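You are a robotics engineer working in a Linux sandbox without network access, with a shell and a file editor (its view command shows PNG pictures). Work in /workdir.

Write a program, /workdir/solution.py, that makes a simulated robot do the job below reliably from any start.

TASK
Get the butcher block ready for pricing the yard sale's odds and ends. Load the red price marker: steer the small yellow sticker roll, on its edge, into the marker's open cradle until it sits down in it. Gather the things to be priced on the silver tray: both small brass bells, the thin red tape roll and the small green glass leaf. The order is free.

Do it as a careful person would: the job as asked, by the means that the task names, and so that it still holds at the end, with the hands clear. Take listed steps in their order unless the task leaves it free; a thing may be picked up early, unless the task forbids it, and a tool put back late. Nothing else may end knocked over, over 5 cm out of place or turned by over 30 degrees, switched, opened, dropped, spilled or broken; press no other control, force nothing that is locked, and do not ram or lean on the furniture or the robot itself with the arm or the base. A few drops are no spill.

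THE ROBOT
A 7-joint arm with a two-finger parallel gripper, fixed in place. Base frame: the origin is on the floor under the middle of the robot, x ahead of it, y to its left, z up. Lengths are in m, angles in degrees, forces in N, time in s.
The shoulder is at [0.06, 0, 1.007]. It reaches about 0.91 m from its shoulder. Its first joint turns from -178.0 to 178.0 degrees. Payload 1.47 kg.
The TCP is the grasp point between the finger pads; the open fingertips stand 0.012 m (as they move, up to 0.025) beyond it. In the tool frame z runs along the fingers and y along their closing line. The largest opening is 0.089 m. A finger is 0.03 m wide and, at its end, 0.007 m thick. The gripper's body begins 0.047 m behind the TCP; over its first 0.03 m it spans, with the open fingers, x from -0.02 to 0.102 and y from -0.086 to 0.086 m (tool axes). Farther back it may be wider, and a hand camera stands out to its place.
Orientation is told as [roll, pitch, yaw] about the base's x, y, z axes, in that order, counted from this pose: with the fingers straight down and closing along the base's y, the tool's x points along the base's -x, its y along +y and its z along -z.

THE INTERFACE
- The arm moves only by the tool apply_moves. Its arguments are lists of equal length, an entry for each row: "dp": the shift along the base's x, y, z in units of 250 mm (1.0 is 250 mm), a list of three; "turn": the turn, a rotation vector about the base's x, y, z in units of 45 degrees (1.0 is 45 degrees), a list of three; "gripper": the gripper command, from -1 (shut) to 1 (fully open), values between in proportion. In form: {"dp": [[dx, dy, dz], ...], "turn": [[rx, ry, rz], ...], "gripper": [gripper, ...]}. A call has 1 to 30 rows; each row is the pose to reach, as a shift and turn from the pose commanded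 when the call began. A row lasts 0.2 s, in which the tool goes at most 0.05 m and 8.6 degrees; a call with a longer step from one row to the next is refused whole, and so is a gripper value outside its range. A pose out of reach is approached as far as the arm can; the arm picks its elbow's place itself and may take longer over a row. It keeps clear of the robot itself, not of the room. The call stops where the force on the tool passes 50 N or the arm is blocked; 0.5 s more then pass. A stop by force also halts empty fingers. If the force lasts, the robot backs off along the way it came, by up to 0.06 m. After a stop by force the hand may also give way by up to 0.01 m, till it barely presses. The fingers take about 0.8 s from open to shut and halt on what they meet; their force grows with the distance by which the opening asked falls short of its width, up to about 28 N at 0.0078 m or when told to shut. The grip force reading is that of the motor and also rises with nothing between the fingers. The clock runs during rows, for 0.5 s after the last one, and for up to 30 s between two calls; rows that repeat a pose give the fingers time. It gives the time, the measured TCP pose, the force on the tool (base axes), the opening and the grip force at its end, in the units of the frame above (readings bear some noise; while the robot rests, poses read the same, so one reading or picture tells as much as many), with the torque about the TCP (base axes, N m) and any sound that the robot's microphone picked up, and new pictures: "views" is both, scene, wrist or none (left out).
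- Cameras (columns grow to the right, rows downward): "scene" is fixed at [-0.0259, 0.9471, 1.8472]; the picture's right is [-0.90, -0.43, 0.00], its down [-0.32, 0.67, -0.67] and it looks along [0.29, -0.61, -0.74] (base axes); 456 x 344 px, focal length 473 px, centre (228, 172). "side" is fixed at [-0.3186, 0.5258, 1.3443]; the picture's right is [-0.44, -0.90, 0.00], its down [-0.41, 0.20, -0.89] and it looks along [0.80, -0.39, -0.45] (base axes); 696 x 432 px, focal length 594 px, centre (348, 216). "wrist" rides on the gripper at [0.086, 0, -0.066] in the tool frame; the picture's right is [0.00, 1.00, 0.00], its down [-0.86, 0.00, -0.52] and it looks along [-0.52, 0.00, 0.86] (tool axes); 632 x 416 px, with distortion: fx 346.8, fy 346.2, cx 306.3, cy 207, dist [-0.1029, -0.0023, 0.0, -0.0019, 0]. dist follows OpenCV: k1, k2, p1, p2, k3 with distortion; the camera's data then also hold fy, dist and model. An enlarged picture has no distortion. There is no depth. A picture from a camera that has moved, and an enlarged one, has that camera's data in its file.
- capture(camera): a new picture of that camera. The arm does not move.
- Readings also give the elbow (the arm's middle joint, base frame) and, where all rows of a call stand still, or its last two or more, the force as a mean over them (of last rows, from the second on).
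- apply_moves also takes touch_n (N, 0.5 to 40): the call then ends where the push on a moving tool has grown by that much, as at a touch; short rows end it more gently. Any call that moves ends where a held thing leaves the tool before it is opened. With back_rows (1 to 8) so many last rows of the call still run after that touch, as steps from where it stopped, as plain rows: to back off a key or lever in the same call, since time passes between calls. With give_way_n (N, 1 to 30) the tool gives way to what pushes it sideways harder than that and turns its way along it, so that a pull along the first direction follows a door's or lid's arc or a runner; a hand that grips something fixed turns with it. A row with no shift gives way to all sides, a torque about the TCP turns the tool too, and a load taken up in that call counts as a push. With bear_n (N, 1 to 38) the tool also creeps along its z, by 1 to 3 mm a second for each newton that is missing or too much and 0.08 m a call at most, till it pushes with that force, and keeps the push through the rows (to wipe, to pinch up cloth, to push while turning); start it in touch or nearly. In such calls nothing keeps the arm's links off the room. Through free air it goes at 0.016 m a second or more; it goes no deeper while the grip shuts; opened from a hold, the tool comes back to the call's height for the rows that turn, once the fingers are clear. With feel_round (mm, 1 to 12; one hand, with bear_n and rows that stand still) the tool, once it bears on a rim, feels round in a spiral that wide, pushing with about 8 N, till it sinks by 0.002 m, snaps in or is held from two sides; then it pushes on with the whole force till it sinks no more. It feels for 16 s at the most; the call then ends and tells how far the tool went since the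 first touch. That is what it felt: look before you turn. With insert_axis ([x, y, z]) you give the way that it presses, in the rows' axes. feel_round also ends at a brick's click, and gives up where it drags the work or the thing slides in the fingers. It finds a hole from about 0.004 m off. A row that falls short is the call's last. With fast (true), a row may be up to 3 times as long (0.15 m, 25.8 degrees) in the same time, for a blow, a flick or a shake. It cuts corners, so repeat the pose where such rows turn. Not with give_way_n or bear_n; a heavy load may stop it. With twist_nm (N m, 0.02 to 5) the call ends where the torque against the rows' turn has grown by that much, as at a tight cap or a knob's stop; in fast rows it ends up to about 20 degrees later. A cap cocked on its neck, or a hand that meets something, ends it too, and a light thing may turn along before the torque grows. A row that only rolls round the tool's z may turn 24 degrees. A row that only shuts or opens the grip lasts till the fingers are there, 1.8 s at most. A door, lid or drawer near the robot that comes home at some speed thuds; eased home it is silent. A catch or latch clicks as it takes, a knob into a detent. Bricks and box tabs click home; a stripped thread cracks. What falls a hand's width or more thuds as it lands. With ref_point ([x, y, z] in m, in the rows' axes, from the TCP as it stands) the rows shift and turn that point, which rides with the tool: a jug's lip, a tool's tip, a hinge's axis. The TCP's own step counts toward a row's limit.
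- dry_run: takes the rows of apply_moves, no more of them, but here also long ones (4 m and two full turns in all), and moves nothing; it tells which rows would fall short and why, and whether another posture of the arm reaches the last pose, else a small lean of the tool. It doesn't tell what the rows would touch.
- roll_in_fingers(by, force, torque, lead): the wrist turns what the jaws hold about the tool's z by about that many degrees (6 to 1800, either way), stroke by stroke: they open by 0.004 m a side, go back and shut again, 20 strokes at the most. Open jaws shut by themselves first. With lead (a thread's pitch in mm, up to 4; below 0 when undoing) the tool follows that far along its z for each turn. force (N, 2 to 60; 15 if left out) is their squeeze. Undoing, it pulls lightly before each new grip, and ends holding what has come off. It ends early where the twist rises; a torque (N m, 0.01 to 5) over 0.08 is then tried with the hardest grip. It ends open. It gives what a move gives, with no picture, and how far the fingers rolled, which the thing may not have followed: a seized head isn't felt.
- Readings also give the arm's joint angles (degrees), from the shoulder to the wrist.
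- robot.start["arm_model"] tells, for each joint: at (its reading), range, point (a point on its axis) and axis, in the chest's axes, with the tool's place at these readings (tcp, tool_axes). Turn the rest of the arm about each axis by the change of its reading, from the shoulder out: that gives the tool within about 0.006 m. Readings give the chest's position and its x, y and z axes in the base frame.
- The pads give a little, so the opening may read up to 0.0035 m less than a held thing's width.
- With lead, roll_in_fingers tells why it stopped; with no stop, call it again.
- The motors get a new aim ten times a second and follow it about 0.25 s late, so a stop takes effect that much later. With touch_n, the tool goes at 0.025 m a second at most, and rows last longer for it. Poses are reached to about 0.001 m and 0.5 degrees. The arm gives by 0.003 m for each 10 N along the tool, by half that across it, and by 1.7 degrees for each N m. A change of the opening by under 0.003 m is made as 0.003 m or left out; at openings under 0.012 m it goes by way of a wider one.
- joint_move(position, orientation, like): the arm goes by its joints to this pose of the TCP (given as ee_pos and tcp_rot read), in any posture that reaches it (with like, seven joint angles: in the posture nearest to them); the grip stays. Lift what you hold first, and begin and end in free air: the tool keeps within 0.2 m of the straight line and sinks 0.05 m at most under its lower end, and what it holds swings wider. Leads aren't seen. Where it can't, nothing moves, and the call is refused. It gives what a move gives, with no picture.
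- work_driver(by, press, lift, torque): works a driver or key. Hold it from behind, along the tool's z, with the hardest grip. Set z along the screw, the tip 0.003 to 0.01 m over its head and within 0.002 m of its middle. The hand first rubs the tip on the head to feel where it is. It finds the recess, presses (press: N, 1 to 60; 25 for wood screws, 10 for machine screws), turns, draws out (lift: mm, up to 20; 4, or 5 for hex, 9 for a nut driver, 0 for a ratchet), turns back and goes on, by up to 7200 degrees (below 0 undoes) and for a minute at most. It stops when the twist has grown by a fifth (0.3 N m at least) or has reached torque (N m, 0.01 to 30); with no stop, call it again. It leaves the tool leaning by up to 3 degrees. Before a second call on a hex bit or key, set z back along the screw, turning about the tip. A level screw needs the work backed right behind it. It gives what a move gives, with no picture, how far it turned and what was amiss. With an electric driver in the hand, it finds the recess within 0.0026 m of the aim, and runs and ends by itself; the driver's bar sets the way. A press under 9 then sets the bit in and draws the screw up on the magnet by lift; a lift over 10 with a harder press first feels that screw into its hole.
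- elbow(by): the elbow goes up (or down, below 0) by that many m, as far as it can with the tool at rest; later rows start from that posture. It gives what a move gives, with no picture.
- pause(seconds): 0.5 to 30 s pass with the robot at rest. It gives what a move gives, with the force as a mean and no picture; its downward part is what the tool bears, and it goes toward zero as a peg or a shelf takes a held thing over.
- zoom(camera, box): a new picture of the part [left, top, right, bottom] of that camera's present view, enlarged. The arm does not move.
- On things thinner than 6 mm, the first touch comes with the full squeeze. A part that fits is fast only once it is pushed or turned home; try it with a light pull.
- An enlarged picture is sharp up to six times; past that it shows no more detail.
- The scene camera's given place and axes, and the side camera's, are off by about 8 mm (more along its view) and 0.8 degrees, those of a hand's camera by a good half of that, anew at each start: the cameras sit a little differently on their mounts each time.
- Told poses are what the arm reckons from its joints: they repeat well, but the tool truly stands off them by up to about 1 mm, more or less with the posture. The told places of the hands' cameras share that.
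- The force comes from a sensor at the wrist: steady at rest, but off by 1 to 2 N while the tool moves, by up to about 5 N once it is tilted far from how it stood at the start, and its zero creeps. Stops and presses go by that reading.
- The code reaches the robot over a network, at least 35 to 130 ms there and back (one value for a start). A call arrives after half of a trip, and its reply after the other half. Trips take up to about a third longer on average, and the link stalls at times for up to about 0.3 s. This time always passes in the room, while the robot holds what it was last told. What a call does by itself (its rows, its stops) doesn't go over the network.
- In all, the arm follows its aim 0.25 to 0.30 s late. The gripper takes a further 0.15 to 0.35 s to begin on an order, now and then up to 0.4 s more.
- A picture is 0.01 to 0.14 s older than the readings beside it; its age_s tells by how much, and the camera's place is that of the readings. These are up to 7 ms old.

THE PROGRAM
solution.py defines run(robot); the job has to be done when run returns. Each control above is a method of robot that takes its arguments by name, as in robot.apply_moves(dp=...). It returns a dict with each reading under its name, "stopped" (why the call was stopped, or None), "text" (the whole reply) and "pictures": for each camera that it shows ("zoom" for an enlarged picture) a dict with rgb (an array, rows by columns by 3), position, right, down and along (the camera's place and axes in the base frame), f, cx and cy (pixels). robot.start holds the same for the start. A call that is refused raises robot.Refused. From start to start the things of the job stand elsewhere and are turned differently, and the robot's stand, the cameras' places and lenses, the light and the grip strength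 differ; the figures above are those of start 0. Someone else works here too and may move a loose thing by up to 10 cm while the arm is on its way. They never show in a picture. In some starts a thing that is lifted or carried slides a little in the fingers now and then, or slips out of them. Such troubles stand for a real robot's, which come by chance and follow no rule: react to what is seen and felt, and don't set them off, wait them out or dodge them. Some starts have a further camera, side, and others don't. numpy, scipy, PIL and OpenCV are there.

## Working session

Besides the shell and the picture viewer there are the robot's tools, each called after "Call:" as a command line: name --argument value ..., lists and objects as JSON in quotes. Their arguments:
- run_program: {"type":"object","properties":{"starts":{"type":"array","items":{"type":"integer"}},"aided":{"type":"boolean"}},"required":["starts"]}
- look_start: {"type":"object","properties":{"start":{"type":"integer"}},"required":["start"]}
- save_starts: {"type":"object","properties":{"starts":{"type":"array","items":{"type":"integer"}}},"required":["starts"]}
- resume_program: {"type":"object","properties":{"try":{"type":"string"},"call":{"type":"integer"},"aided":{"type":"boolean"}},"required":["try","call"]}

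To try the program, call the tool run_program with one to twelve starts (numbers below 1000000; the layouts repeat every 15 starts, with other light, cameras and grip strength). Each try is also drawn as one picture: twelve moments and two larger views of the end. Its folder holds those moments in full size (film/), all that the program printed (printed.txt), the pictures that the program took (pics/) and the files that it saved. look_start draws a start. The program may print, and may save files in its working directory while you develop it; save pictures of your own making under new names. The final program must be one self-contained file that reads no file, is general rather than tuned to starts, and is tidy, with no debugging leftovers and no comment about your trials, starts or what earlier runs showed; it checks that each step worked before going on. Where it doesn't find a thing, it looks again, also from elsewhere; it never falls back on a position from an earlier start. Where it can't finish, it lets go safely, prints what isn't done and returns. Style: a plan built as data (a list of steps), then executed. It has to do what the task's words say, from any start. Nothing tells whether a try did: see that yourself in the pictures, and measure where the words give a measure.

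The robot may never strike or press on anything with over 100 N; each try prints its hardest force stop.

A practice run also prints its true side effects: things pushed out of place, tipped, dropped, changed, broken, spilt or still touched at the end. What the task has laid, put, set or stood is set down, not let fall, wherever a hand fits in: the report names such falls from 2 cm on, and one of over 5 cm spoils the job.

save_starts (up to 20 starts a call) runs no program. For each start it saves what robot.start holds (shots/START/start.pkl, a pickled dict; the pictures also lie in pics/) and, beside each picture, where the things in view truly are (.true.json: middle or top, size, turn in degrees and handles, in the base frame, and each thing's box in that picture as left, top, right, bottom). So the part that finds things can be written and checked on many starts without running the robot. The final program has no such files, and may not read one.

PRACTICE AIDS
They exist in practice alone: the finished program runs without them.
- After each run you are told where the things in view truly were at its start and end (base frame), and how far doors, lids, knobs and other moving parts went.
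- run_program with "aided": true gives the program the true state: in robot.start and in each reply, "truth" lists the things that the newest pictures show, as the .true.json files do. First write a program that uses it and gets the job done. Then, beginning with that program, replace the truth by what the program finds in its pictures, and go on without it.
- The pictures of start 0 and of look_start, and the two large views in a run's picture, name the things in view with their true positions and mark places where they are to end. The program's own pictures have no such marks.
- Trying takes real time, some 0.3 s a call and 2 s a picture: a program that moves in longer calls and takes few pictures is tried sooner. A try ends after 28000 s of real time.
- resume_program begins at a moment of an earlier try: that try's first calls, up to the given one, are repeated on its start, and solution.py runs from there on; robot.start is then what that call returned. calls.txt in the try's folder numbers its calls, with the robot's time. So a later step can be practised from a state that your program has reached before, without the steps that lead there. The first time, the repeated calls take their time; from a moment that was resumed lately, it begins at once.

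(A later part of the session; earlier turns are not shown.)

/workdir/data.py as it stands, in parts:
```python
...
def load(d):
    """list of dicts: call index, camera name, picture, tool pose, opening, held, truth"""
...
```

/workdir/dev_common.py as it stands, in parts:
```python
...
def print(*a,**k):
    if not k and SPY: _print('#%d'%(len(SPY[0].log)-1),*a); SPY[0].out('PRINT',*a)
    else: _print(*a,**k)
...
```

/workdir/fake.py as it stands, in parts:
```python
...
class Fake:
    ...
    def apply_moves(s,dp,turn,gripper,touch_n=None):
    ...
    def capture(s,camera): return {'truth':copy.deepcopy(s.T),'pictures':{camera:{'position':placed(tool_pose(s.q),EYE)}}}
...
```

View /workdir/v/a.png

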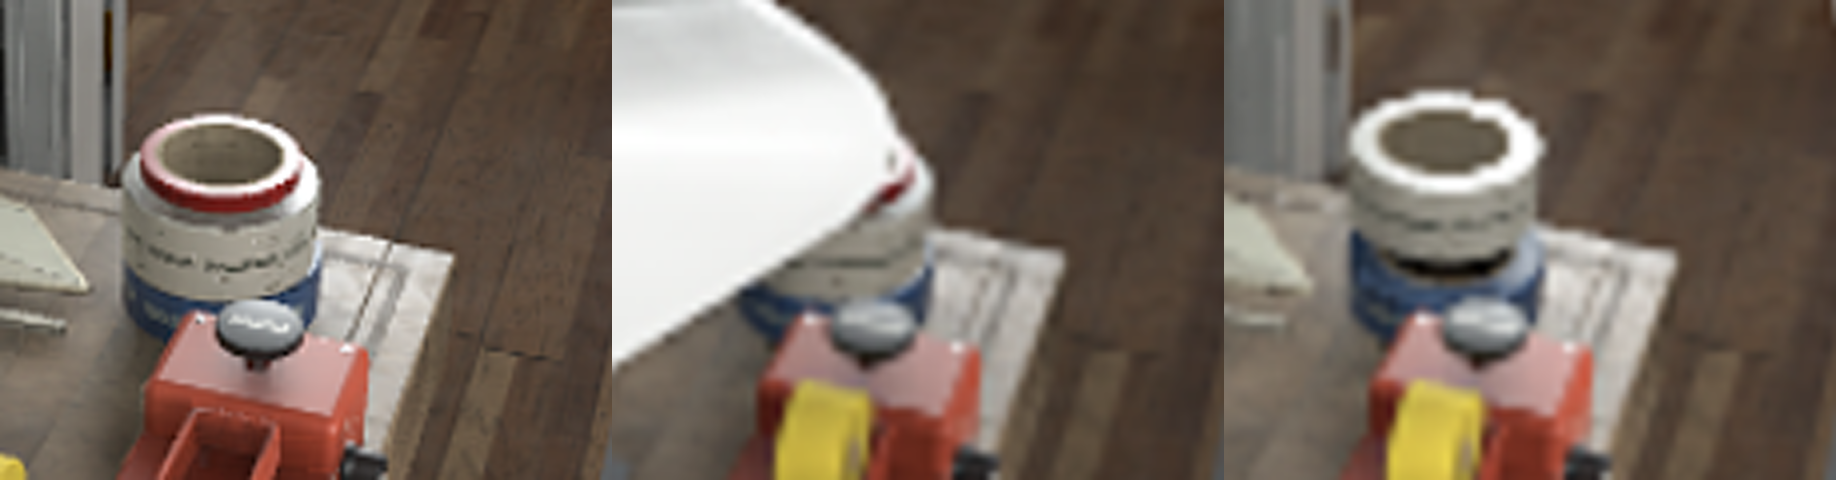

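```bash
cd /workdir && sed -n 96,106p runs/012_start76/calls.txt | cut -c1-200; sed -n 96,104p runs/012_start86/calls.txt | cut -c1-200; python3 - <<'EOF'
import pickle
for s,i in ((76,101),(76,102),(86,100),(86,101),(78,103)):
    L=pickle.load(open(f'runs/012_start{s}/log.pkl','rb'))
    print(s,i,L[i][1]); print(L[i][2]['text']); print()
EOF
for f in runs/0*/spy.txt; do echo -n "$f: "; grep 'w 0.01[4-7]' $f | head -1 | cut -c1-170;  done 2>/dev/null | grep -v 012_ | grep apply
```

```text
96 202.7 s joint_move
97 202.8 s capture
98 205.5 s apply_moves
99 207.2 s apply_moves
100 210.0 s apply_moves
101 211.7 s apply_moves
102 213.4 s apply_moves
103 219.6 s joint_move
104 221.6 s joint_move
105 223.0 s joint_move
106 225.2 s joint_move
96 199.8 s capture
97 202.0 s apply_moves
98 204.6 s apply_moves
99 207.4 s apply_moves
100 208.8 s apply_moves
101 210.4 s apply_moves
102 217.0 s joint_move
103 219.0 s joint_move
104 221.0 s joint_move
76 101 {'dp': [[0, 0, 0], [0, 0, 0]], 'turn': [[0, 0, 0], [0, 0, 0]], 'gripper': [-1.0, -1.0]}
t: 211.7
ee_pos: [0.3733, -0.0255, 0.9167]
tcp_rot: [-0.1, 0.3, 45.0]
force: [0.1, -0.9, 1.9]
mean force: [-0.04, -0.02, 0.66]
ft_torque: [-0.03, 0.04, 0.01]
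opening: 0.016
grasp_force: 26.9
joint angles: [33.1, -33.5, -35.4, 150.6, -22.1, 59.8, 149.0]
elbow: [-0.029, -0.094, 1.2753]
joints allow a turn about the tool's z of: [100.0, -360.0]
chest position: [-0.0, -0.0003, 1.0068]
chest axes: [[1.0, 0.0, 0.0], [0.0, 1.0, 0.0], [0.0, 0.0, 1.0]]

76 102 {'dp': [[0.0, 0.0, 0.04800000000000004], [0.0, 0.0, 0.09600000000000009], [0.0, 0.0, 0.14400000000000013], [0.0, 0.0, 0.19200000000000017], [0.0, 0.0, 0.2400000000000002]], 'turn': [[0.0, 0.0, 0.0], [0.0, 0.0, 0.0], [0.0, 0.0, 0.0], [0.0, 0.0, 0.0], [0.0, 0.0, 0.0]], 'gripper': [-1.0, -1.0, -1.0, -1.0, -1.0]}
t: 213.4
ee_pos: [0.3727, -0.0251, 0.9769]
tcp_rot: [-0.1, 0.2, 45.0]
force: [0.0, -0.3, -0.3]
ft_torque: [0.03, -0.02, 0.0]
opening: 0.016
grasp_force: 27.1
joint angles: [33.3, -37.5, -31.5, 143.3, -19.9, 71.0, 149.1]
elbow: [-0.0438, -0.1012, 1.2671]
joints allow a turn about the tool's z of: [120.0, -360.0]
chest position: [-0.0, -0.0003, 1.0068]
chest axes: [[1.0, 0.0, 0.0], [0.0, 1.0, 0.0], [0.0, 0.0, 1.0]]
heard: thud, thud

86 100 {'dp': [[0, 0, 0], [0, 0, 0]], 'turn': [[0, 0, 0], [0, 0, 0]], 'gripper': [-1.0, -1.0]}
t: 208.8
ee_pos: [0.4166, -0.0814, 0.9168]
tcp_rot: [0.0, -0.2, 30.1]
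force: [0.5, 2.9, 1.4]
mean force: [0.05, -0.03, 0.25]
ft_torque: [-0.14, 0.01, -0.02]
opening: 0.0156
grasp_force: 29.0
joint angles: [-14.1, -16.5, 1.1, 142.7, 0.6, 53.7, 136.5]
elbow: [0.0279, 0.0089, 1.303]
joints allow a turn about the tool's z of: [40.0, -360.0]
chest position: [-0.0, -0.0, 1.007]
chest axes: [[1.0, 0.0, 0.0], [0.0, 1.0, 0.0], [0.0, 0.0, 1.0]]

86 101 {'dp': [[0.0, 0.0, 0.04800000000000004], [0.0, 0.0, 0.09600000000000009], [0.0, 0.0, 0.14400000000000013], [0.0, 0.0, 0.19200000000000017], [0.0, 0.0, 0.2400000000000002]], 'turn': [[0.0, 0.0, 0.0], [0.0, 0.0, 0.0], [0.0, 0.0, 0.0], [0.0, 0.0, 0.0], [0.0, 0.0, 0.0]], 'gripper': [-1.0, -1.0, -1.0, -1.0, -1.0]}
t: 210.4
ee_pos: [0.4163, -0.0816, 0.9769]
tcp_rot: [0.0, -0.2, 30.2]
force: [0.3, 0.1, -0.5]
ft_torque: [-0.03, 0.02, 0.0]
opening: 0.016
grasp_force: 27.8
joint angles: [-14.3, -20.6, 1.2, 135.9, 0.6, 64.6, 136.4]
elbow: [0.008, 0.0138, 1.3001]
joints allow a turn about the tool's z of: [40.0, -360.0]
chest position: [-0.0, -0.0, 1.007]
chest axes: [[1.0, 0.0, 0.0], [0.0, 1.0, 0.0], [0.0, 0.0, 1.0]]

78 103 {'dp': [[0, 0, 0], [0, 0, 0]], 'turn': [[0, 0, 0], [0, 0, 0]], 'gripper': [-1.0, -1.0]}
t: 220.1
ee_pos: [0.424, 0.0244, 0.9168]
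tcp_rot: [0.0, -0.1, 45.1]
force: [0.1, 0.3, 0.1]
mean force: [0.19, 0.11, 0.01]
ft_torque: [-0.01, 0.01, 0.0]
opening: 0.016
grasp_force: 26.0
joint angles: [-16.9, -17.8, 20.0, 142.7, 7.5, 54.2, 132.7]
elbow: [0.025, 0.0288, 1.3012]
joints allow a turn about the tool's z of: [80.0, -320.0]
chest position: [0.0, -0.0001, 1.007]
chest axes: [[1.0, 0.0, 0.0], [0.0, 1.0, 0.0], [0.0, 0.0, 1.0]]

runs/009_start17/spy.txt:    #143 apply t262.0 [0.3801, -0.0683, 0.9172] [0.1, 0.1, -120.1] F [0.2, -0.5, 0.1] w 0.0163 27.2 [-13, -25, 1, 149, 1, 55, -72]   mean force: [0.15, -0.54, -0.02]
runs/009_start18/spy.txt:    #161 apply t282.6 [0.424, 0.0243, 0.9163] [-0.1, 0.2, -135.1] F [0.6, -0.1, 0.7] w 0.016 28.4 [-13, -17, 16, 143, 6, 54, -46]   mean force: [0.51, -0.15, 0.68]
runs/009_start24/spy.txt:    #151 apply t248.2 [0.3802, -0.0184, 0.9167] [0.2, 0.0, -120.0] F [0.0, -0.5, -0.1] w 0.0164 22.0 [33, -32, -34, 150, -20, 59, -46]   mean force: [-0.06, -0.53, -0.09]
runs/009_start29/spy.txt:    #144 apply t228.2 [0.4243, -0.0256, 0.9161] [-0.1, 0.2, -135.2] F [0.3, -0.2, -0.2] w 0.016 20.9 [-20, -17, 16, 143, 6, 54, -54]   mean force: [0.26, -0.16, 0.07]
runs/010_start30/spy.txt:    #100 apply t190.6 [0.3805, -0.0177, 0.9168] [0.1, 0.1, 60.0] F [0.0, -0.7, 0.2] w 0.0164 28.2 [35, -32, -36, 150, -21, 59, 135]   mean force: [-0.21, -0.69, 0.15]
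runs/010_start31/spy.txt:    #103 apply t186.0 [0.3801, -0.0174, 0.9165] [0.0, 0.1, -119.9] F [0.0, -0.1, -0.2] w 0.0163 27.9 [37, -33, -38, 150, -23, 59, -44]   mean force: [-0.13, -0.22, -0.29]
runs/010_start34/spy.txt:    #100 apply t188.9 [0.3285, 0.0845, 0.916] [0.0, 0.0, -150.0] F [0.2, -0.2, 0.2] w 0.0161 28.2 [36, -37, -18, 157, -12, 60, -2]   mean force: [0.17, -0.06, 0.23]
runs/010_start35/spy.txt:    #105 apply t205.8 [0.38, -0.0177, 0.9163] [-0.2, 0.1, 60.0] F [0.5, 0.2, 0.1] w 0.0164 28.2 [35, -32, -36, 150, -21, 59, 135]   mean force: [0.29, 0.25, 0.16]
runs/010_start36/spy.txt:    #117 apply t247.1 [0.3378, 0.067, 0.9182] [0.1, -9.9, -74.9] F [-0.5, 0.2, 0.0] w 0.0168 28.0 [40, -36, -19, 155, -23, 63, -68]   mean force: [-0.46, 0.2, 0.1]
runs/010_start37/spy.txt:    #104 apply t200.8 [0.3808, -0.0176, 0.917] [0.0, -0.1, -120.1] F [0.2, -0.3, 0.4] w 0.0164 28.3 [37, -32, -37, 150, -22, 60, -44]   mean force: [0.19, -0.3, 0.5]
runs/010_start38/spy.txt:    #106 apply t209.2 [0.3806, -0.0679, 0.916] [-0.1, 0.1, -119.9] F [0.5, -0.1, 0.4] w 0.0163 27.9 [-12, -24, 0, 149, 0, 55, -72]   mean force: [0.6, -0.14, 0.31]
runs/010_start40/spy.txt:    #102 apply t200.3 [0.3799, -0.0674, 0.917] [0.0, -0.1, 60.2] F [-0.5, -0.3, 0.2] w 0.0164 27.7 [-12, -25, 0, 149, 0, 55, 108]   mean force: [-0.5, -0.45, 0.13]
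runs/010_start41/spy.txt:    #110 apply t210.0 [0.4241, -0.0761, 0.9165] [-0.1, 0.0, 44.9] F [-0.5, 0.0, 0.1] w 0.0159 27.8 [-13, -15, 1, 142, 0, 54, 123]   mean force: [-0.56, -0.11, -0.1]
runs/010_start42/spy.txt:    #98 apply t179.7 [0.3801, -0.0676, 0.9169] [0.1, 0.1, -120.1] F [-0.5, -0.2, -0.1] w 0.0164 23.7 [-13, -25, 1, 150, 1, 55, -73]   mean force: [-0.66, -0.18, -0.16]
runs/010_start43/spy.txt:    #97 apply t186.0 [0.4241, -0.0263, 0.9161] [-0.1, -0.2, -135.0] F [0.1, 0.1, 0.2] w 0.016 27.7 [-27, -18, 22, 142, 8, 54, -56]   mean force: [0.05, 0.0, 0.1]
runs/010_start51/spy.txt:    #117 apply t265.0 [0.3373, 0.0669, 0.9186] [-0.1, 10.1, 104.8] F [-0.3, 0.2, -0.1] w 0.0168 27.5 [44, -36, -21, 155, -25, 64, 114]   mean force: [-0.26, 0.29, -0.17]
runs/011_start60/spy.txt:    #104 apply t224.8 [0.3739, -0.0259, 0.9163] [0.0, 0.2, 44.9] F [0.0, 0.5, -0.8] w 0.016 28.3 [33, -33, -35, 151, -22, 60, 149]   mean force: [-0.07, 0.45, -0.71]
runs/011_start62/spy.txt:    #110 apply t268.0 [0.3748, -0.0748, 0.9171] [0.1, -0.2, -134.9] F [0.9, 0.1, 0.7] w 0.016 22.8 [-11, -26, -2, 150, -1, 56, -57]   mean force: [0.7, 0.0, 0.6]
runs/011_start66/spy.txt:    #123 apply t277.8 [0.2783, 0.0834, 0.9191] [-0.1, -9.9, -135.0] F [-0.1, 0.1, 0.5] w 0.0163 22.8 [43, -40, -18, 156, -14, 73, -9]   mean force: [-0.04, 0.07, 0.4]
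runs/011_start69/spy.txt:    #105 apply t255.4 [0.3746, -0.0248, 0.916] [0.1, 0.0, -135.0] F [0.1, -0.3, 0.3] w 0.0158 27.9 [38, -35, -40, 150, -25, 61, -28]   mean force: [0.05, -0.29, 0.27]
```

```bash
cd /workdir && cp solution.py v/sol_012.py && cat > exp_common.py <<'EOF'
import numpy as np, cv2
def snapper(robot,P,cam='scene',half=40):
    p=robot.capture(camera=cam)['pictures'][cam]
    d=np.array(P)-p['position']; z=d@np.array(p['along'])
    u=p['cx']+p['f']*(d@np.array(p['right']))/z; v=p['cy']+p['f']*(d@np.array(p['down']))/z
    ims=[]
    def snap():
        r=robot.zoom(camera=cam,box=[int(u-half),int(v-half),int(u+half),int(v+half)])
        ims.append(cv2.resize(r['pictures']['zoom']['rgb'][...,::-1],(400,400)))
        k=ims+[np.zeros_like(ims[0])]*(-len(ims)%4)
        cv2.imwrite('m_%s.png'%cam,np.vstack([np.hstack(k[i:i+4]) for i in range(0,len(k),4)]))
    return snap
def show(tag,r):
    print(tag,r['t'],r['ee_pos'],r['tcp_rot'],'F',r['force'],r.get('mean force'),'T',r['ft_torque'],'w',r['opening'],r['grasp_force'],r['stopped'] or '',r.get('heard') or '')
def move(robot,dp,g,n=1,**k):
    return robot.apply_moves(dp=[[x*(i+1)/n/0.25 for x in dp] for i in range(n)],turn=[[0,0,0]]*n,gripper=[g]*n,**k)
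EOF
cat exp_common.py - > solution.py <<'EOF'
def run(robot):
    show('close',move(robot,(0,0,0),-1,2))
    snap=snapper(robot,(0.345,0.004,0.87),'side',55)
    for i in range(6):
        snap(); show('pause',robot.pause(seconds=0.5))
    show('lift',move(robot,(0,0,0.06),-1,5)); snap()
EOF
```

```text
(no output)
```

Call:
resume_program --try "012_start76" --call 100

```text
start 76: the program ran to its end; ended at 221 s after 16 calls; force stops 0; side effects: tape on the floor; tape was pushed out of place; tape is still touched; tape was dropped, not set down; picture: runs/013_start76/film.png
truly, at the start (base frame, m): price sticker roll middle [0.39, 0.26, 0.833], turned 0.0 degrees; price marker cradle top [0.28, 0.229, 0.854], turned 0.0 degrees; electrical tape roll middle [0.347, 0.001, 0.895], turned 0.0 degrees; silver tray middle [0.36, 0.41, 0.811], turned 0.0 degrees; small brass bell middle [0.533, 0.381, 0.819], turned 164.0 degrees; small brass bell middle [0.65, 0.115, 0.819], turned 14.0 degrees; leaf suncatcher middle [0.725, -0.065, 0.812], turned 30.0 degrees; wavy table lamp middle [0.528, 0.176, 1.14], turned 0.0 degrees; packing tape roll middle [0.345, 0.006, 0.865], turned 40.0 degrees; masking tape roll middle [0.343, 0.004, 0.823], turned 0.0 degrees; price marker plunger middle [0.28, 0.16, 0.901], slid to -0.0 (shut 0.0, open 0.014); price marker middle [0.28, 0.172, 0.842], turned 0.0 degrees; hanging rod middle [0.55, 0.078, 0.809], turned 3.0 degrees; bird suncatcher middle [0.597, 0.007, 0.812], turned 20.0 degrees; price dial middle [0.22, 0.18, 0.847], turned to 0.0 degrees (shut 0.0, open 140.0); stained glass panel middle [0.575, -0.008, 0.807], turned -4.0 degrees
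truly, at the end (base frame, m): price sticker roll middle [0.281, 0.232, 0.883], turned 0.0 degrees; price marker cradle top [0.28, 0.229, 0.854], turned 0.0 degrees; electrical tape roll middle [0.345, 0.0, 0.967], turned 18.0 degrees; silver tray middle [0.361, 0.41, 0.811], turned 0.0 degrees; small brass bell middle [0.437, 0.453, 0.824], turned -168.0 degrees; small brass bell middle [0.383, 0.455, 0.824], turned -17.0 degrees; leaf suncatcher middle [0.725, -0.065, 0.812], turned 30.0 degrees; masking tape roll middle [0.346, 0.002, 0.823], turned -1.0 degrees; price marker plunger middle [0.28, 0.16, 0.901], slid to -0.0 (shut 0.0, open 0.014); price marker middle [0.28, 0.172, 0.842], turned 0.0 degrees; hanging rod middle [0.55, 0.078, 0.809], turned 3.0 degrees; bird suncatcher middle [0.597, 0.007, 0.812], turned 20.0 degrees; stained glass panel middle [0.575, -0.008, 0.807], turned -4.0 degrees; price dial middle [0.22, 0.18, 0.847], turned to 0.0 degrees (shut 0.0, open 140.0); wavy table lamp middle [0.528, 0.176, 1.14], turned 0.0 degrees; butcher block table middle [0.52, 0.207, 0.402], turned 0.0 degrees
truly, parts that move: price marker plunger slides from 0 (shut) to 14 (open) mm: -0 at the start, -0 to -0 on the way, -0 at the end; price dial turns from 0 (shut) to 140 (open) degrees: 0 at the start, 0 to 0 on the way, 0 at the end
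close 211.7 [0.3735, -0.0257, 0.9166] [-0.1, 0.3, 45.0] F [-0.5, -0.6, 3.0] [-0.04, -0.02, 0.65] T [-0.03, 0.02, 0.0] w 0.016 27.0  
pause 213.0 [0.3734, -0.0256, 0.9167] [-0.1, 0.3, 45.0] F [0.6, -1.0, 1.1] [0.31, -0.98, 1.43] T [-0.01, 0.0, 0.01] w 0.016 27.2  
pause 214.2 [0.3734, -0.0257, 0.9169] [-0.1, 0.2, 45.0] F [0.0, -1.1, 1.1] [0.2, -1.2, 1.13] T [-0.02, -0.02, 0.02] w 0.016 27.0  
pause 215.4 [0.3734, -0.0257, 0.9169] [-0.1, 0.2, 45.0] F [0.1, -1.1, 1.1] [0.17, -1.19, 1.17] T [-0.02, -0.01, 0.02] w 0.016 27.3  
pause 216.7 [0.3734, -0.0257, 0.9169] [-0.1, 0.2, 45.0] F [0.3, -1.3, 1.2] [0.19, -1.18, 1.15] T [0.02, 0.02, 0.03] w 0.016 26.8  
pause 217.9 [0.3734, -0.0257, 0.9169] [-0.1, 0.2, 45.0] F [0.2, -1.1, 1.1] [0.2, -1.19, 1.18] T [-0.02, 0.01, 0.02] w 0.016 27.4  
pause 219.1 [0.3734, -0.0257, 0.9169] [-0.1, 0.2, 45.0] F [0.1, -1.3, 1.0] [0.22, -1.2, 1.19] T [0.02, -0.01, 0.02] w 0.016 27.2  
lift 220.9 [0.3725, -0.0254, 0.9768] [-0.1, 0.2, 45.0] F [0.1, -0.3, -0.5] None T [0.03, -0.01, 0.0] w 0.016 26.6  thud, thud, thud
```

View /workdir/runs/013_start76/m_side.png

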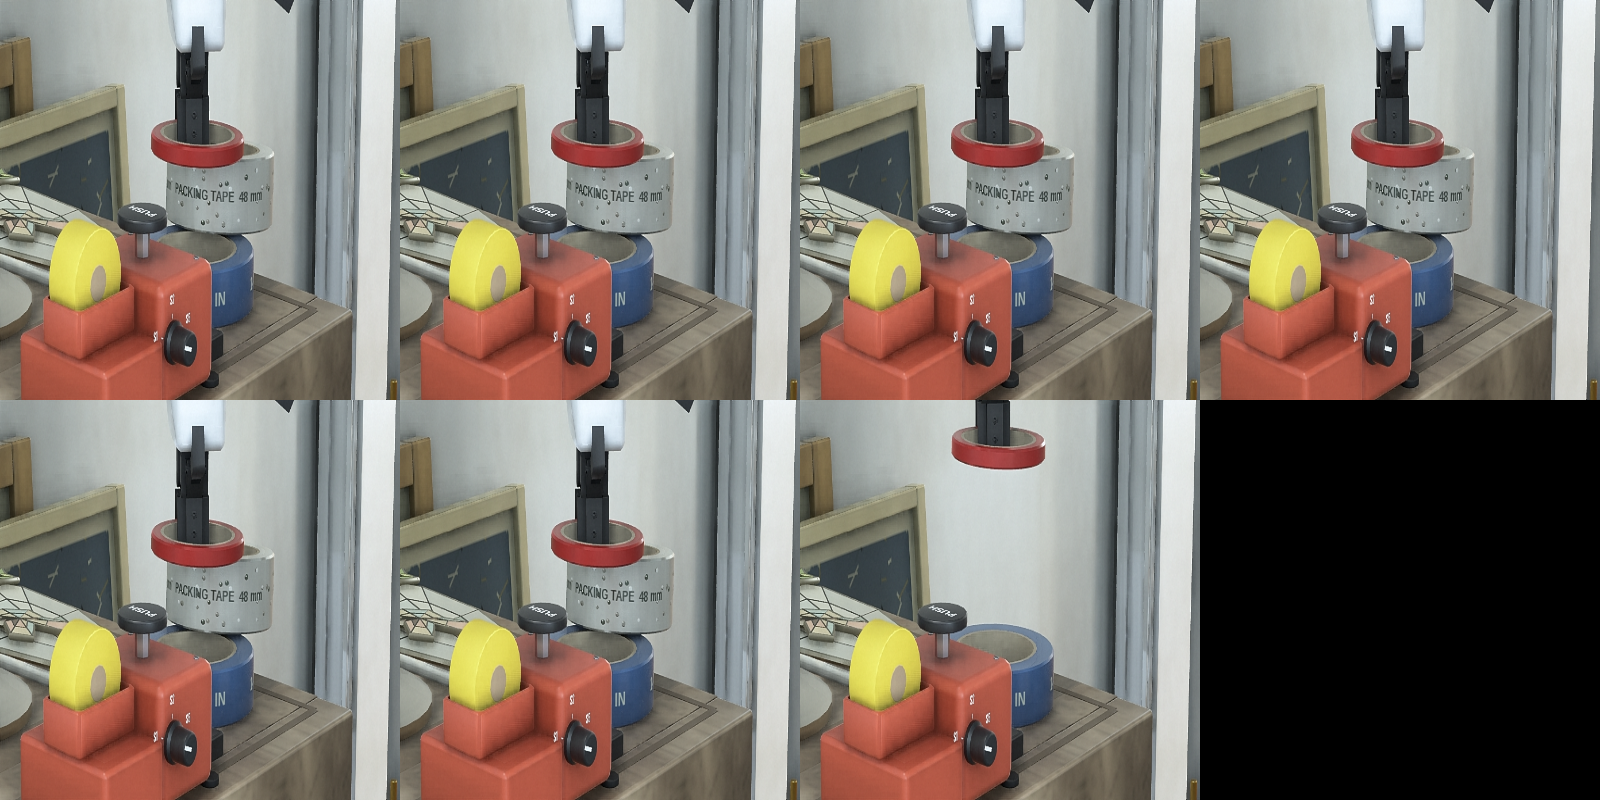

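```bash
cd /workdir && cat > exp_common.py <<'EOF'
import numpy as np, cv2
class Film:
    def __init__(s,robot,P,cam='side',half=55):
        s.r,s.cam,s.half,s.ims=robot,cam,half,[]
        p=robot.capture(camera=cam)['pictures'][cam]
        d=np.array(P)-p['position']; z=d@np.array(p['along'])
        s.u=p['cx']+p['f']*(d@np.array(p['right']))/z; s.v=p['cy']+p['f']*(d@np.array(p['down']))/z
    def __call__(s):
        u,v,h=s.u,s.v,s.half
        r=s.r.zoom(camera=s.cam,box=[int(u-h),int(v-h),int(u+h),int(v+h)]); s.ims.append((r.get('t'),r['pictures']['zoom']['rgb']))
    def save(s):
        k=[cv2.putText(cv2.resize(im[...,::-1],(360,360)),str(t),(5,20),0,0.7,(0,0,255),2) for t,im in s.ims]
        k+=[np.zeros_like(k[0])]*(-len(k)%4)
        cv2.imwrite('m.png',np.vstack([np.hstack(k[i:i+4]) for i in range(0,len(k),4)]))
def show(tag,r):
    print(tag,r['t'],r['ee_pos'],r['tcp_rot'],'F',r['force'],r.get('mean force'),'T',r['ft_torque'],'w',r['opening'],r['grasp_force'],r['stopped'] or '',r.get('heard') or '')
def move(robot,dp,g,n=1,**k):
    return robot.apply_moves(dp=[[x*(i+1)/n/0.25 for x in dp] for i in range(n)],turn=[[0,0,0]]*n,gripper=[g]*n,**k)
def G(w): return 2*w/0.0888-1
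EOF
cat exp_common.py - > solution.py <<'EOF'
def run(robot):
    film=Film(robot,(0.345,0.004,0.87),'side',45)
    film()
    show('close',move(robot,(0,0,0.00005),-1,1))
    for i in range(10): film()
    show('pause',robot.pause(seconds=0.5))
    show('lift',move(robot,(0,0,0.06),-1,5)); film(); film.save()
EOF
```

```text
(no output)
```

Call:
resume_program --try "012_start76" --call 100

```text
start 76: the program ran to its end; ended at 216 s after 16 calls; force stops 0; side effects: tape is still touched; picture: runs/014_start76/film.png
truly, at the start (base frame, m): price sticker roll middle [0.39, 0.26, 0.833], turned 0.0 degrees; price marker cradle top [0.28, 0.229, 0.854], turned 0.0 degrees; electrical tape roll middle [0.347, 0.001, 0.895], turned 0.0 degrees; silver tray middle [0.36, 0.41, 0.811], turned 0.0 degrees; small brass bell middle [0.533, 0.381, 0.819], turned 164.0 degrees; small brass bell middle [0.65, 0.115, 0.819], turned 14.0 degrees; leaf suncatcher middle [0.725, -0.065, 0.812], turned 30.0 degrees; wavy table lamp middle [0.528, 0.176, 1.14], turned 0.0 degrees; packing tape roll middle [0.345, 0.006, 0.865], turned 40.0 degrees; masking tape roll middle [0.343, 0.004, 0.823], turned 0.0 degrees; price marker plunger middle [0.28, 0.16, 0.901], slid to -0.0 (shut 0.0, open 0.014); price marker middle [0.28, 0.172, 0.842], turned 0.0 degrees; hanging rod middle [0.55, 0.078, 0.809], turned 3.0 degrees; bird suncatcher middle [0.597, 0.007, 0.812], turned 20.0 degrees; price dial middle [0.22, 0.18, 0.847], turned to 0.0 degrees (shut 0.0, open 140.0); stained glass panel middle [0.575, -0.008, 0.807], turned -4.0 degrees
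truly, at the end (base frame, m): price sticker roll middle [0.281, 0.232, 0.883], turned 0.0 degrees; price marker cradle top [0.28, 0.229, 0.854], turned 0.0 degrees; electrical tape roll middle [0.347, 0.002, 0.956], turned 0.0 degrees; silver tray middle [0.361, 0.41, 0.811], turned 0.0 degrees; small brass bell middle [0.437, 0.453, 0.824], turned -168.0 degrees; small brass bell middle [0.383, 0.455, 0.824], turned -17.0 degrees; leaf suncatcher middle [0.725, -0.065, 0.812], turned 30.0 degrees; packing tape roll middle [0.345, 0.006, 0.865], turned 40.0 degrees; masking tape roll middle [0.343, 0.004, 0.823], turned 0.0 degrees; price marker plunger middle [0.28, 0.16, 0.901], slid to -0.0 (shut 0.0, open 0.014); price marker middle [0.28, 0.172, 0.842], turned 0.0 degrees; hanging rod middle [0.55, 0.078, 0.809], turned 3.0 degrees; bird suncatcher middle [0.597, 0.007, 0.812], turned 20.0 degrees; stained glass panel middle [0.575, -0.008, 0.807], turned -4.0 degrees; price dial middle [0.22, 0.18, 0.847], turned to 0.0 degrees (shut 0.0, open 140.0); wavy table lamp middle [0.528, 0.176, 1.14], turned 0.0 degrees
truly, parts that move: price marker plunger slides from 0 (shut) to 14 (open) mm: -0 at the start, -0 to -0 on the way, -0 at the end; price dial turns from 0 (shut) to 140 (open) degrees: 0 at the start, 0 to 0 on the way, 0 at the end
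close 211.7 [0.3734, -0.0254, 0.9161] [-0.1, 0.2, 45.0] F [-0.1, -0.1, 0.2] None T [0.01, -0.03, 0.0] w 0.016 26.7  
pause 213.8 [0.3734, -0.0255, 0.9161] [-0.1, 0.2, 45.0] F [0.1, -0.1, 0.2] [-0.05, 0.02, 0.3] T [0.0, -0.01, 0.0] w 0.016 26.4  
lift 215.4 [0.3726, -0.025, 0.9773] [-0.1, 0.2, 45.0] F [0.1, 0.0, -0.6] None T [-0.01, 0.0, 0.0] w 0.016 26.8
```

```bash
cd /workdir && cat exp_common.py - > solution.py <<'EOF'
def run(robot):
    film=Film(robot,(0.345,0.004,0.87),'side',45)
    film()
    show('pause',robot.pause(seconds=0.5))
    show('close',move(robot,(0,0,0),-1,2))
    film()
    for i in range(12):
        show('open',move(robot,(0,0,0),G(0.036),2))
        r=robot.apply_moves(dp=[[0,0,0]]*2,turn=[[0,0,0]]*2,gripper=[-1,-1],views='wrist'); show('close',r)
        t=[x for x in r['truth'] if 'packing' in str(x) or 'electrical' in str(x)]
        print([(x.get('middle'),x.get('turn')) for x in t] if i else t)
    film(); film.save()
EOF
```

```text
(no output)
```

Call:
resume_program --try "012_start76" --call 100 --aided true

```text
start 76: the program ran to its end; ended at 253 s after 30 calls; force stops 1, the hardest at 70 N; side effects: tape was pushed out of place; suncatcher bird was pushed out of place; tape was dropped, not set down; electrical tape roll was let fall 6 cm into its place; picture: runs/015_start76/film.png
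truly, at the start (base frame, m): price sticker roll middle [0.39, 0.26, 0.833], turned 0.0 degrees; price marker cradle top [0.28, 0.229, 0.854], turned 0.0 degrees; electrical tape roll middle [0.347, 0.001, 0.895], turned 0.0 degrees; silver tray middle [0.36, 0.41, 0.811], turned 0.0 degrees; small brass bell middle [0.533, 0.381, 0.819], turned 164.0 degrees; small brass bell middle [0.65, 0.115, 0.819], turned 14.0 degrees; leaf suncatcher middle [0.725, -0.065, 0.812], turned 30.0 degrees; wavy table lamp middle [0.528, 0.176, 1.14], turned 0.0 degrees; packing tape roll middle [0.345, 0.006, 0.865], turned 40.0 degrees; masking tape roll middle [0.343, 0.004, 0.823], turned 0.0 degrees; price marker plunger middle [0.28, 0.16, 0.901], slid to -0.0 (shut 0.0, open 0.014); price marker middle [0.28, 0.172, 0.842], turned 0.0 degrees; hanging rod middle [0.55, 0.078, 0.809], turned 3.0 degrees; bird suncatcher middle [0.597, 0.007, 0.812], turned 20.0 degrees; price dial middle [0.22, 0.18, 0.847], turned to 0.0 degrees (shut 0.0, open 140.0); stained glass panel middle [0.575, -0.008, 0.807], turned -4.0 degrees
truly, at the end (base frame, m): price sticker roll middle [0.281, 0.232, 0.883], turned 0.0 degrees; price marker cradle top [0.28, 0.229, 0.854], turned 0.0 degrees; electrical tape roll middle [0.366, -0.018, 0.847], turned 2.0 degrees; silver tray middle [0.361, 0.41, 0.811], turned 0.0 degrees; small brass bell middle [0.437, 0.453, 0.824], turned -168.0 degrees; small brass bell middle [0.383, 0.455, 0.824], turned -17.0 degrees; leaf suncatcher middle [0.725, -0.065, 0.812], turned 30.0 degrees; masking tape roll middle [0.344, 0.004, 0.823], turned 1.0 degrees; price marker plunger middle [0.28, 0.16, 0.901], slid to -0.0 (shut 0.0, open 0.014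); packing tape roll middle [0.562, 0.033, 0.836], turned 81.0 degrees; hanging rod middle [0.551, 0.092, 0.809], turned -1.0 degrees; price marker middle [0.28, 0.172, 0.842], turned 0.0 degrees; stained glass panel middle [0.575, -0.008, 0.807], turned -4.0 degrees; price dial middle [0.22, 0.18, 0.847], turned to 0.0 degrees (shut 0.0, open 140.0); bird suncatcher middle [0.643, -0.014, 0.812], turned -10.0 degrees; wavy table lamp middle [0.528, 0.176, 1.14], turned 0.0 degrees
truly, parts that move: price marker plunger slides from 0 (shut) to 14 (open) mm: -0 at the start, -0 to -0 on the way, -0 at the end; price dial turns from 0 (shut) to 140 (open) degrees: 0 at the start, 0 to 0 on the way, 0 at the end
5, 0.0] w 0.016 26.7  
[(None, None), (None, None)]
open 227.0 [0.3734, -0.0255, 0.9161] [-0.1, 0.1, 45.0] F [-0.3, -0.1, 0.1] [-0.08, -0.04, 0.24] T [0.01, -0.05, 0.0] w 0.036 0.0  
close 228.6 [0.3734, -0.0255, 0.9161] [-0.1, 0.1, 45.0] F [-0.2, -0.1, 0.4] [-0.05, -0.05, 0.25] T [0.01, -0.04, 0.01] w 0.016 27.0  
[(None, None), (None, None)]
open 230.2 [0.3734, -0.0255, 0.9161] [-0.1, 0.1, 45.0] F [0.0, 0.0, 0.1] [-0.07, -0.04, 0.24] T [-0.01, -0.01, 0.0] w 0.036 0.0  
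close 232.1 [0.3734, -0.0255, 0.9161] [-0.1, 0.1, 45.0] F [0.1, 0.0, 0.1] [-0.02, -0.02, 0.27] T [-0.01, 0.01, 0.01] w 0.016 26.8  
[(None, None), (None, None)]
open 233.7 [0.3734, -0.0255, 0.9161] [-0.1, 0.1, 45.0] F [0.0, -0.1, 0.3] [-0.03, -0.06, 0.26] T [0.01, -0.01, 0.0] w 0.036 0.0  
close 235.7 [0.3733, -0.0255, 0.916] [-0.1, 0.1, 45.0] F [-0.2, -0.3, 0.3] [-1.3, -0.31, 2.29] T [0.02, -0.05, 0.0] w 0.0155 27.0 stopped in row 2: the force on the tool passed its limit at 70 N (the readings are from after the stop); the commanded pose is now the measured one 
[(None, None), (None, None)]
open 237.4 [0.3732, -0.0255, 0.916] [-0.1, 0.1, 45.0] F [0.1, -0.7, 0.2] [0.01, -0.64, 0.05] T [0.1, 0.0, 0.0] w 0.0356 0.0  
close 239.0 [0.3732, -0.0255, 0.916] [-0.1, 0.1, 45.0] F [0.1, -0.6, 0.0] [0.02, -0.63, 0.16] T [0.08, 0.0, 0.0] w 0.0 21.9  
[(None, None), (None, None)]
open 240.8 [0.3732, -0.0255, 0.916] [-0.1, 0.1, 45.0] F [0.1, -0.7, 0.2] [0.0, -0.64, 0.16] T [0.1, 0.0, 0.0] w 0.036 0.0  
close 242.7 [0.3732, -0.0255, 0.916] [-0.1, 0.1, 45.0] F [-0.1, -0.7, 0.2] [-0.01, -0.66, 0.16] T [0.1, -0.03, 0.0] w 0.0 22.0  
[(None, None), (None, None)]
open 244.3 [0.3732, -0.0255, 0.916] [-0.1, 0.1, 45.0] F [-0.1, -0.8, 0.3] [0.0, -0.64, 0.15] T [0.11, -0.03, 0.01] w 0.036 0.1  
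close 245.9 [0.3732, -0.0255, 0.916] [-0.1, 0.1, 45.0] F [0.2, -0.6, 0.2] [-0.01, -0.68, 0.13] T [0.08, 0.01, 0.01] w 0.0 21.9  
[(None, None), (None, None)]
open 247.6 [0.3732, -0.0255, 0.916] [-0.1, 0.1, 45.0] F [0.0, -0.6, 0.2] [0.0, -0.67, 0.12] T [0.08, -0.02, 0.0] w 0.036 0.0  
close 249.2 [0.3732, -0.0255, 0.916] [-0.1, 0.1, 45.0] F [-0.1, -0.7, 0.2] [0.0, -0.62, 0.15] T [0.11, -0.03, 0.01] w 0.0 21.4  
[(None, None), (None, None)]
open 250.8 [0.3732, -0.0255, 0.916] [-0.1, 0.1, 45.0] F [-0.1, -0.6, 0.3] [-0.03, -0.62, 0.16] T [0.08, -0.02, 0.01] w 0.036 0.1  
close 252.7 [0.3732, -0.0255, 0.916] [-0.1, 0.1, 45.0] F [-0.1, -0.6, 0.2] [-0.05, -0.62, 0.18] T [0.08, -0.02, 0.0] w 0.0 22.0  
[(None, None), (None, None)]
```

```bash
cd /workdir; head -8 runs/015_start76/printed.txt | cut -c1-700; grep -c close runs/015_start76/printed.txt; sed -n 1,60p dev1.py | cut -c1-160
```

```text
pause 211.3 [0.3735, -0.0254, 0.9162] [-0.1, 0.2, 45.0] F [-0.1, -0.1, 0.3] [-0.08, 0.02, 0.27] T [0.0, -0.04, 0.0] w 0.0356 0.1  
close 213.0 [0.3735, -0.0254, 0.9162] [-0.1, 0.2, 45.0] F [0.0, 0.0, 0.1] [-0.1, 0.05, 0.28] T [0.0, 0.0, 0.0] w 0.016 26.8  
open 214.5 [0.3735, -0.0254, 0.9162] [-0.1, 0.2, 45.0] F [-0.1, 0.2, 0.2] [-0.07, 0.02, 0.29] T [-0.03, -0.03, 0.01] w 0.036 0.0  
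close 215.9 [0.3735, -0.0254, 0.9162] [-0.1, 0.2, 45.0] F [-0.1, -0.1, 0.2] [-0.06, 0.01, 0.29] T [0.01, -0.03, 0.0] w 0.016 27.0  
[{'name': 'electrical tape roll', 'centre': [0.347, 0.002, 0.895], 'size': [0.092, 0.088, 0.012], 'yaw': 0.0, 'tilt': 0, 'foot_top_z': [0.889, 0.901]}, {'name': 'packing tape roll', 'centre': [0.345, 0.006, 0.865], 'size': [0.112, 0.107, 0.048], 'yaw': 40.0, 'tilt': 0, 'foot_top_z': [0.841, 0.889]}]
open 217.4 [0.3734, -0.0254, 0.9162] [-0.1, 0.2, 45.0] F [0.0, 0.0, 0.4] [-0.06, 0.0, 0.29] T [0.0, 0.0, 0.0] w 0.036 0.1  
close 219.0 [0.3734, -0.0254, 0.9162] [-0.1, 0.2, 45.0] F [-0.1, -0.2, 0.3] [-0.05, 0.0, 0.28] T [0.03, -0.04, 0.0] w 0.016 26.9  
[(None, None), (None, None)]
13
def run(robot):
    spy=Spy(robot)
    try: work(spy)
    finally: spy.save()
def work(robot):
    arm=Arm(robot); rng=np.random.default_rng(0)
    T={}
    for t in robot.start['truth']:
        T.setdefault(t['name'],[]).append((np.array(t.get('centre',t.get('top'))),t.get('yaw')))
    p,y=T['wavy table lamp'][0]; R=turn(UP,y)
    b=p+R@[0.121,0.115,0]; m=T['price marker plunger'][0][0]
    stack=Cone(T['electrical tape roll'][0][0],0.805,0.901,0.06)
    S=[Cone(p,0.805,1.3,0.028),Cone(p,1.262,1.48,0.152,0.06),Cone(p,0.805,0.825,0.085),Block(b,y+62,0.15,0.085,0.805,0.92),
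      Block(m+R@[0,-0.012,0],y,0.1,0.1,0.805,0.88),Cone(m,0.805,0.906,0.024)]
    S2=S+[stack,Block(m+R@[0,0.06,0],y,0.1,0.1,0.805,0.855),Cone(T['price sticker roll'][0][0],0.805,0.863,0.035)]
    def travel(q,load=()):
        sp=Space(S2,0.84,arm_balls(arm.opening,load)); path=find_path(sp,arm.joints,q,rng)
        for w in path:
            a=arm.joints.copy(); n=1+int(np.linalg.norm((w-a)*JOINT_COST)/40)
            for k in range(n): arm.hop(a+(w-a)*(k+1)/n)
    def reach(G,back=0.08,load=(),extra=0):
        G=np.repeat(np.array(G),5,0); sw=np.tile([-60,-30,0,30,60.],len(G)//5); extra=np.repeat(np.broadcast_to(extra,len(G)//5),5)
        H=G.copy(); H[:,:3,3]-=back*H[:,:3,2]
        J,ok=postures(H,sw); J,G,H,extra=J[ok],G[ok],H[ok],extra[ok]
        g=np.minimum(Space(S2,0.82,arm_balls(arm.opening,load)).gaps(J),Space(S,0.7,arm_balls(arm.opening,load)).glide_gaps(J,G)[0])
        k=np.argmin(np.linalg.norm((J-arm.joints)*JOINT_COST,axis=1)+400*tightness(g)+extra); print('reach gap',g[k],J[k])
        travel(J[k],load); arm.glide(H[k]); return G[k],H[k]
    def pics(p=None):
        c=robot.capture(camera='wrist')['pictures']['wrist']
        robot.zoom(camera='wrist',box=[306-110,180-72,306+110,180+72])
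    def zoom_at(cam,p,size):
        c=robot.start['pictures'][cam]; d=np.array(p)-c['position']; z=d@c['along']; u=c['cx']+c['f']*(d@c['right'])/z; v=c['cy']+c['f']*(d@c['down'])/z; h=size
        try: robot.zoom(camera=cam,box=[int(max(0,u-1.4*h)),int(max(0,v-h)),int(u+1.4*h),int(v+h)])
        except robot.Refused: pass
    def both(p,size=0.05): zoom_at('scene',p,size); zoom_at('side',p,size)
    zoom_at('side',arm.pose[:3,3]+[0,0,0.06],0.1)
    arm.glide(shifted(arm.pose,[-0.08,-0.03,0]))
    for w in [0.075,0.06,0.045,0.03,0.015,0.0,0.06]: arm.grip(w); print(w,arm.command,arm.opening)
    tray,ty=T['silver tray'][0]; TR=frame([tray[0],tray[1],0],turn(UP,ty))
    def place(slot,held,leans,load):
        G=[frame(placed(TR,slot),turn(UP,a))@held for a in range(0,360,20)]
        G,H=reach(G,0.07,load); pics()
        arm.glide(shifted(G,[0,0,0.012]),touch_n=3); print('down',arm.glide(shifted(G,[0,0,-0.006]),step=0.0015,touch_n=2), 'dz',arm.pose[2,3]-G[2,3])
        arm.grip(arm.opening+0.014); arm.glide(H); pics()
    # roll
    p,y=T['price sticker roll'][0]; arm.grip(0.05)
    G,H=reach([hand_pose([p[0],p[1],0.848+tip_depth(0.03)],y+s,0) for s in (-90,90)]); pics()
    arm.glide(G,touch_n=3); arm.grip(0); both(p); arm.glide(H); pics()
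    c,cy=T['price marker cradle'][0]
    G,H=reach([hand_pose([c[0],c[1],0.848+0.025+tip_depth(0.03)],cy+s,0) for s in (-90,90)],0.05); pics(); both(c)
    arm.glide(shifted(G,[0,0,-0.03]),step=0.003,touch_n=3); both(c); arm.grip(0.045); arm.glide(shifted(H,[0,0,0.02])); pics(); both(c)
    # tape
    p,y=T['electrical tape roll'][0]; arm.grip(0.035)
    G,H=reach([hand_pose(np.r_[p[:2],0.892+tip_depth(0.02)]+0.038*heading(a+s),a,0) for a in range(0,360,20) for s in (-90,90)]); pics()
    arm.glide(G,touch_n=3); arm.grip(0); both(p); held=np.linalg.inv(frame([p[0],p[1],0.889]))@arm.pose; arm.glide(shifted(G,[0,0,0.05])); pics()
    place([-0.048,0,0.807],held,0,[(*(np.linalg.inv(held)[:3,3]),0.03)])
    # bells
    for (p,y),slot,lean in zip(T['small brass bell'],[[0.025,0.04,0.807],[0.075,0.04,0.807]],[0,-20]):
        arm.grip(0.05)
        off=tip_depth(0.03)
```

```bash
cd /workdir && cat exp_common.py - > solution.py <<'EOF'
def tape(r):
    return [(x['name'][:4],x['centre'],x['yaw'],x['tilt']) for x in r['truth'] if 'tape' in x['name']]
def run(robot):
    robot.pause(seconds=0.5)
    show('close',move(robot,(0,0,0),-1,2))
    for i in range(40):
        r=robot.pause(seconds=1.0)
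        if i<3 or r['stopped'] or np.abs(r['force']).max()>0.8 or np.abs(r['mean force']).max()>0.5:
            show('hold',r)
            if i>=3: break
    print(i,tape(robot.capture(camera='wrist')))
EOF
```

```text
(no output)
```

Call:
resume_program --try "012_start76" --call 100 --aided true

```text
start 76: the program ran to its end; ended at 276 s after 43 calls; force stops 0; side effects: tape is still touched; picture: runs/016_start76/film.png
truly, at the start (base frame, m): price sticker roll middle [0.39, 0.26, 0.833], turned 0.0 degrees; price marker cradle top [0.28, 0.229, 0.854], turned 0.0 degrees; electrical tape roll middle [0.347, 0.001, 0.895], turned 0.0 degrees; silver tray middle [0.36, 0.41, 0.811], turned 0.0 degrees; small brass bell middle [0.533, 0.381, 0.819], turned 164.0 degrees; small brass bell middle [0.65, 0.115, 0.819], turned 14.0 degrees; leaf suncatcher middle [0.725, -0.065, 0.812], turned 30.0 degrees; wavy table lamp middle [0.528, 0.176, 1.14], turned 0.0 degrees; packing tape roll middle [0.345, 0.006, 0.865], turned 40.0 degrees; masking tape roll middle [0.343, 0.004, 0.823], turned 0.0 degrees; price marker plunger middle [0.28, 0.16, 0.901], slid to -0.0 (shut 0.0, open 0.014); price marker middle [0.28, 0.172, 0.842], turned 0.0 degrees; hanging rod middle [0.55, 0.078, 0.809], turned 3.0 degrees; bird suncatcher middle [0.597, 0.007, 0.812], turned 20.0 degrees; price dial middle [0.22, 0.18, 0.847], turned to 0.0 degrees (shut 0.0, open 140.0); stained glass panel middle [0.575, -0.008, 0.807], turned -4.0 degrees
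truly, at the end (base frame, m): price sticker roll middle [0.281, 0.232, 0.883], turned 0.0 degrees; price marker cradle top [0.28, 0.229, 0.854], turned 0.0 degrees; electrical tape roll middle [0.347, 0.002, 0.895], turned -1.0 degrees; silver tray middle [0.361, 0.41, 0.811], turned 0.0 degrees; small brass bell middle [0.437, 0.453, 0.824], turned -168.0 degrees; small brass bell middle [0.383, 0.455, 0.824], turned -17.0 degrees; leaf suncatcher middle [0.725, -0.065, 0.812], turned 30.0 degrees; packing tape roll middle [0.345, 0.006, 0.865], turned 40.0 degrees; masking tape roll middle [0.343, 0.004, 0.823], turned 0.0 degrees; price marker plunger middle [0.28, 0.16, 0.901], slid to -0.0 (shut 0.0, open 0.014); hanging rod middle [0.55, 0.078, 0.809], turned 3.0 degrees; price marker middle [0.28, 0.172, 0.842], turned 0.0 degrees; bird suncatcher middle [0.597, 0.007, 0.812], turned 20.0 degrees; stained glass panel middle [0.575, -0.008, 0.807], turned -4.0 degrees; price dial middle [0.22, 0.18, 0.847], turned to 0.0 degrees (shut 0.0, open 140.0); wavy table lamp middle [0.528, 0.176, 1.14], turned 0.0 degrees
truly, parts that move: price marker plunger slides from 0 (shut) to 14 (open) mm: -0 at the start, -0 to -0 on the way, -0 at the end; price dial turns from 0 (shut) to 140 (open) degrees: 0 at the start, 0 to 0 on the way, 0 at the end
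close 212.8 [0.3735, -0.0254, 0.9162] [-0.1, 0.2, 45.0] F [-0.1, 0.2, 0.3] [-0.1, 0.05, 0.27] T [-0.04, -0.03, -0.01] w 0.016 26.8  
hold 214.3 [0.3735, -0.0254, 0.9162] [-0.1, 0.2, 45.0] F [-0.1, -0.1, 0.3] [-0.05, 0.06, 0.3] T [0.01, -0.04, 0.0] w 0.016 27.1  
hold 215.9 [0.3735, -0.0254, 0.9162] [-0.1, 0.2, 45.0] F [0.0, 0.0, 0.2] [-0.02, 0.0, 0.3] T [-0.01, -0.05, 0.0] w 0.016 27.0  
hold 217.5 [0.3735, -0.0254, 0.9162] [-0.1, 0.2, 45.0] F [-0.2, 0.0, 0.2] [0.0, -0.04, 0.3] T [-0.03, -0.06, 0.0] w 0.016 26.6  
39 [('elec', [0.347, 0.002, 0.895], -1.0, 0), ('pack', [0.345, 0.006, 0.865], 40.0, 0), ('mask', [0.343, 0.004, 0.823], 0.0, 0)]
```

```bash
cd /workdir && cat > exp_series.py <<'EOF'
from scipy.spatial.transform import Rotation
def tape(r):
    return {x['name'][:4]:np.array(x['centre']+[x['yaw'],x['tilt']]) for x in r['truth'] if 'tape' in x['name']}
def series(robot,r,name,close,n,rng,home,height=0.0025):
    T=tape(robot.capture(camera='wrist'))
    for i in range(n):
        yaw=45+rng.uniform(-18,18); a=np.radians(yaw-90); rad=0.0375+rng.uniform(-0.001,0.001)
        c=T['elec'][:2]; back=np.array([0.347,0.001])-c
        goal=np.r_[c+rad*np.array([np.cos(a),np.sin(a)]),0.914+height+rng.uniform(-0.0005,0.0005)]
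        d=goal-r['ee_pos']; dy=yaw-r['tcp_rot'][2]; k=int(abs(dy)/7)+1
        r=robot.apply_moves(dp=[(d*(j+1)/k/0.25).tolist() for j in range(k)],turn=[[0,0,dy*(j+1)/k/45] for j in range(k)],gripper=[G(0.036)]*k)
        r0=r; r=close(); T=tape(r)
        if i<2: show('before',r0); show(name,r); print(T)
        if 'pack' not in T or np.abs(T['pack']-home)[:2].max()>0.003 or abs(T['pack'][3]-home[3])>4 or r['stopped']:
            show('EVENT in close %s %d yaw %.0f'%(name,i,yaw),r); print(T); return None
        dz=T['elec'][2]-0.895
        if dz>0.0015 or np.abs(back).max()>0.002:
            r=move(robot,(*back,0.0005-dz if dz>0.0015 else 0),-1,2)
        r=move(robot,(0,0,0),G(0.036),1,views='wrist'); T=tape(r)
        if 'pack' not in T or np.abs(T['pack']-home)[:2].max()>0.003 or abs(T['pack'][3]-home[3])>4 or r['stopped'] or T['elec'][4]>2:
            show('EVENT in release %s %d'%(name,i),r); print(T); return None
    print(name,'clean',n,T); return r
def start(robot):
    r=robot.pause(seconds=0.5); return r,tape(robot.capture(camera='wrist'))['pack']
EOF
cat exp_common.py exp_series.py - > solution.py <<'EOF'
def run(robot):
    rng=np.random.default_rng(1); r,home=start(robot)
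    r=series(robot,r,'rise',lambda: move(robot,(0,0,0.007),-1,7,views='wrist'),70,rng,home,0.0015)
    if r: series(robot,r,'base',lambda: move(robot,(0,0,0),-1,2,views='wrist'),60,rng,home)
EOF
```

```text
(no output)
```

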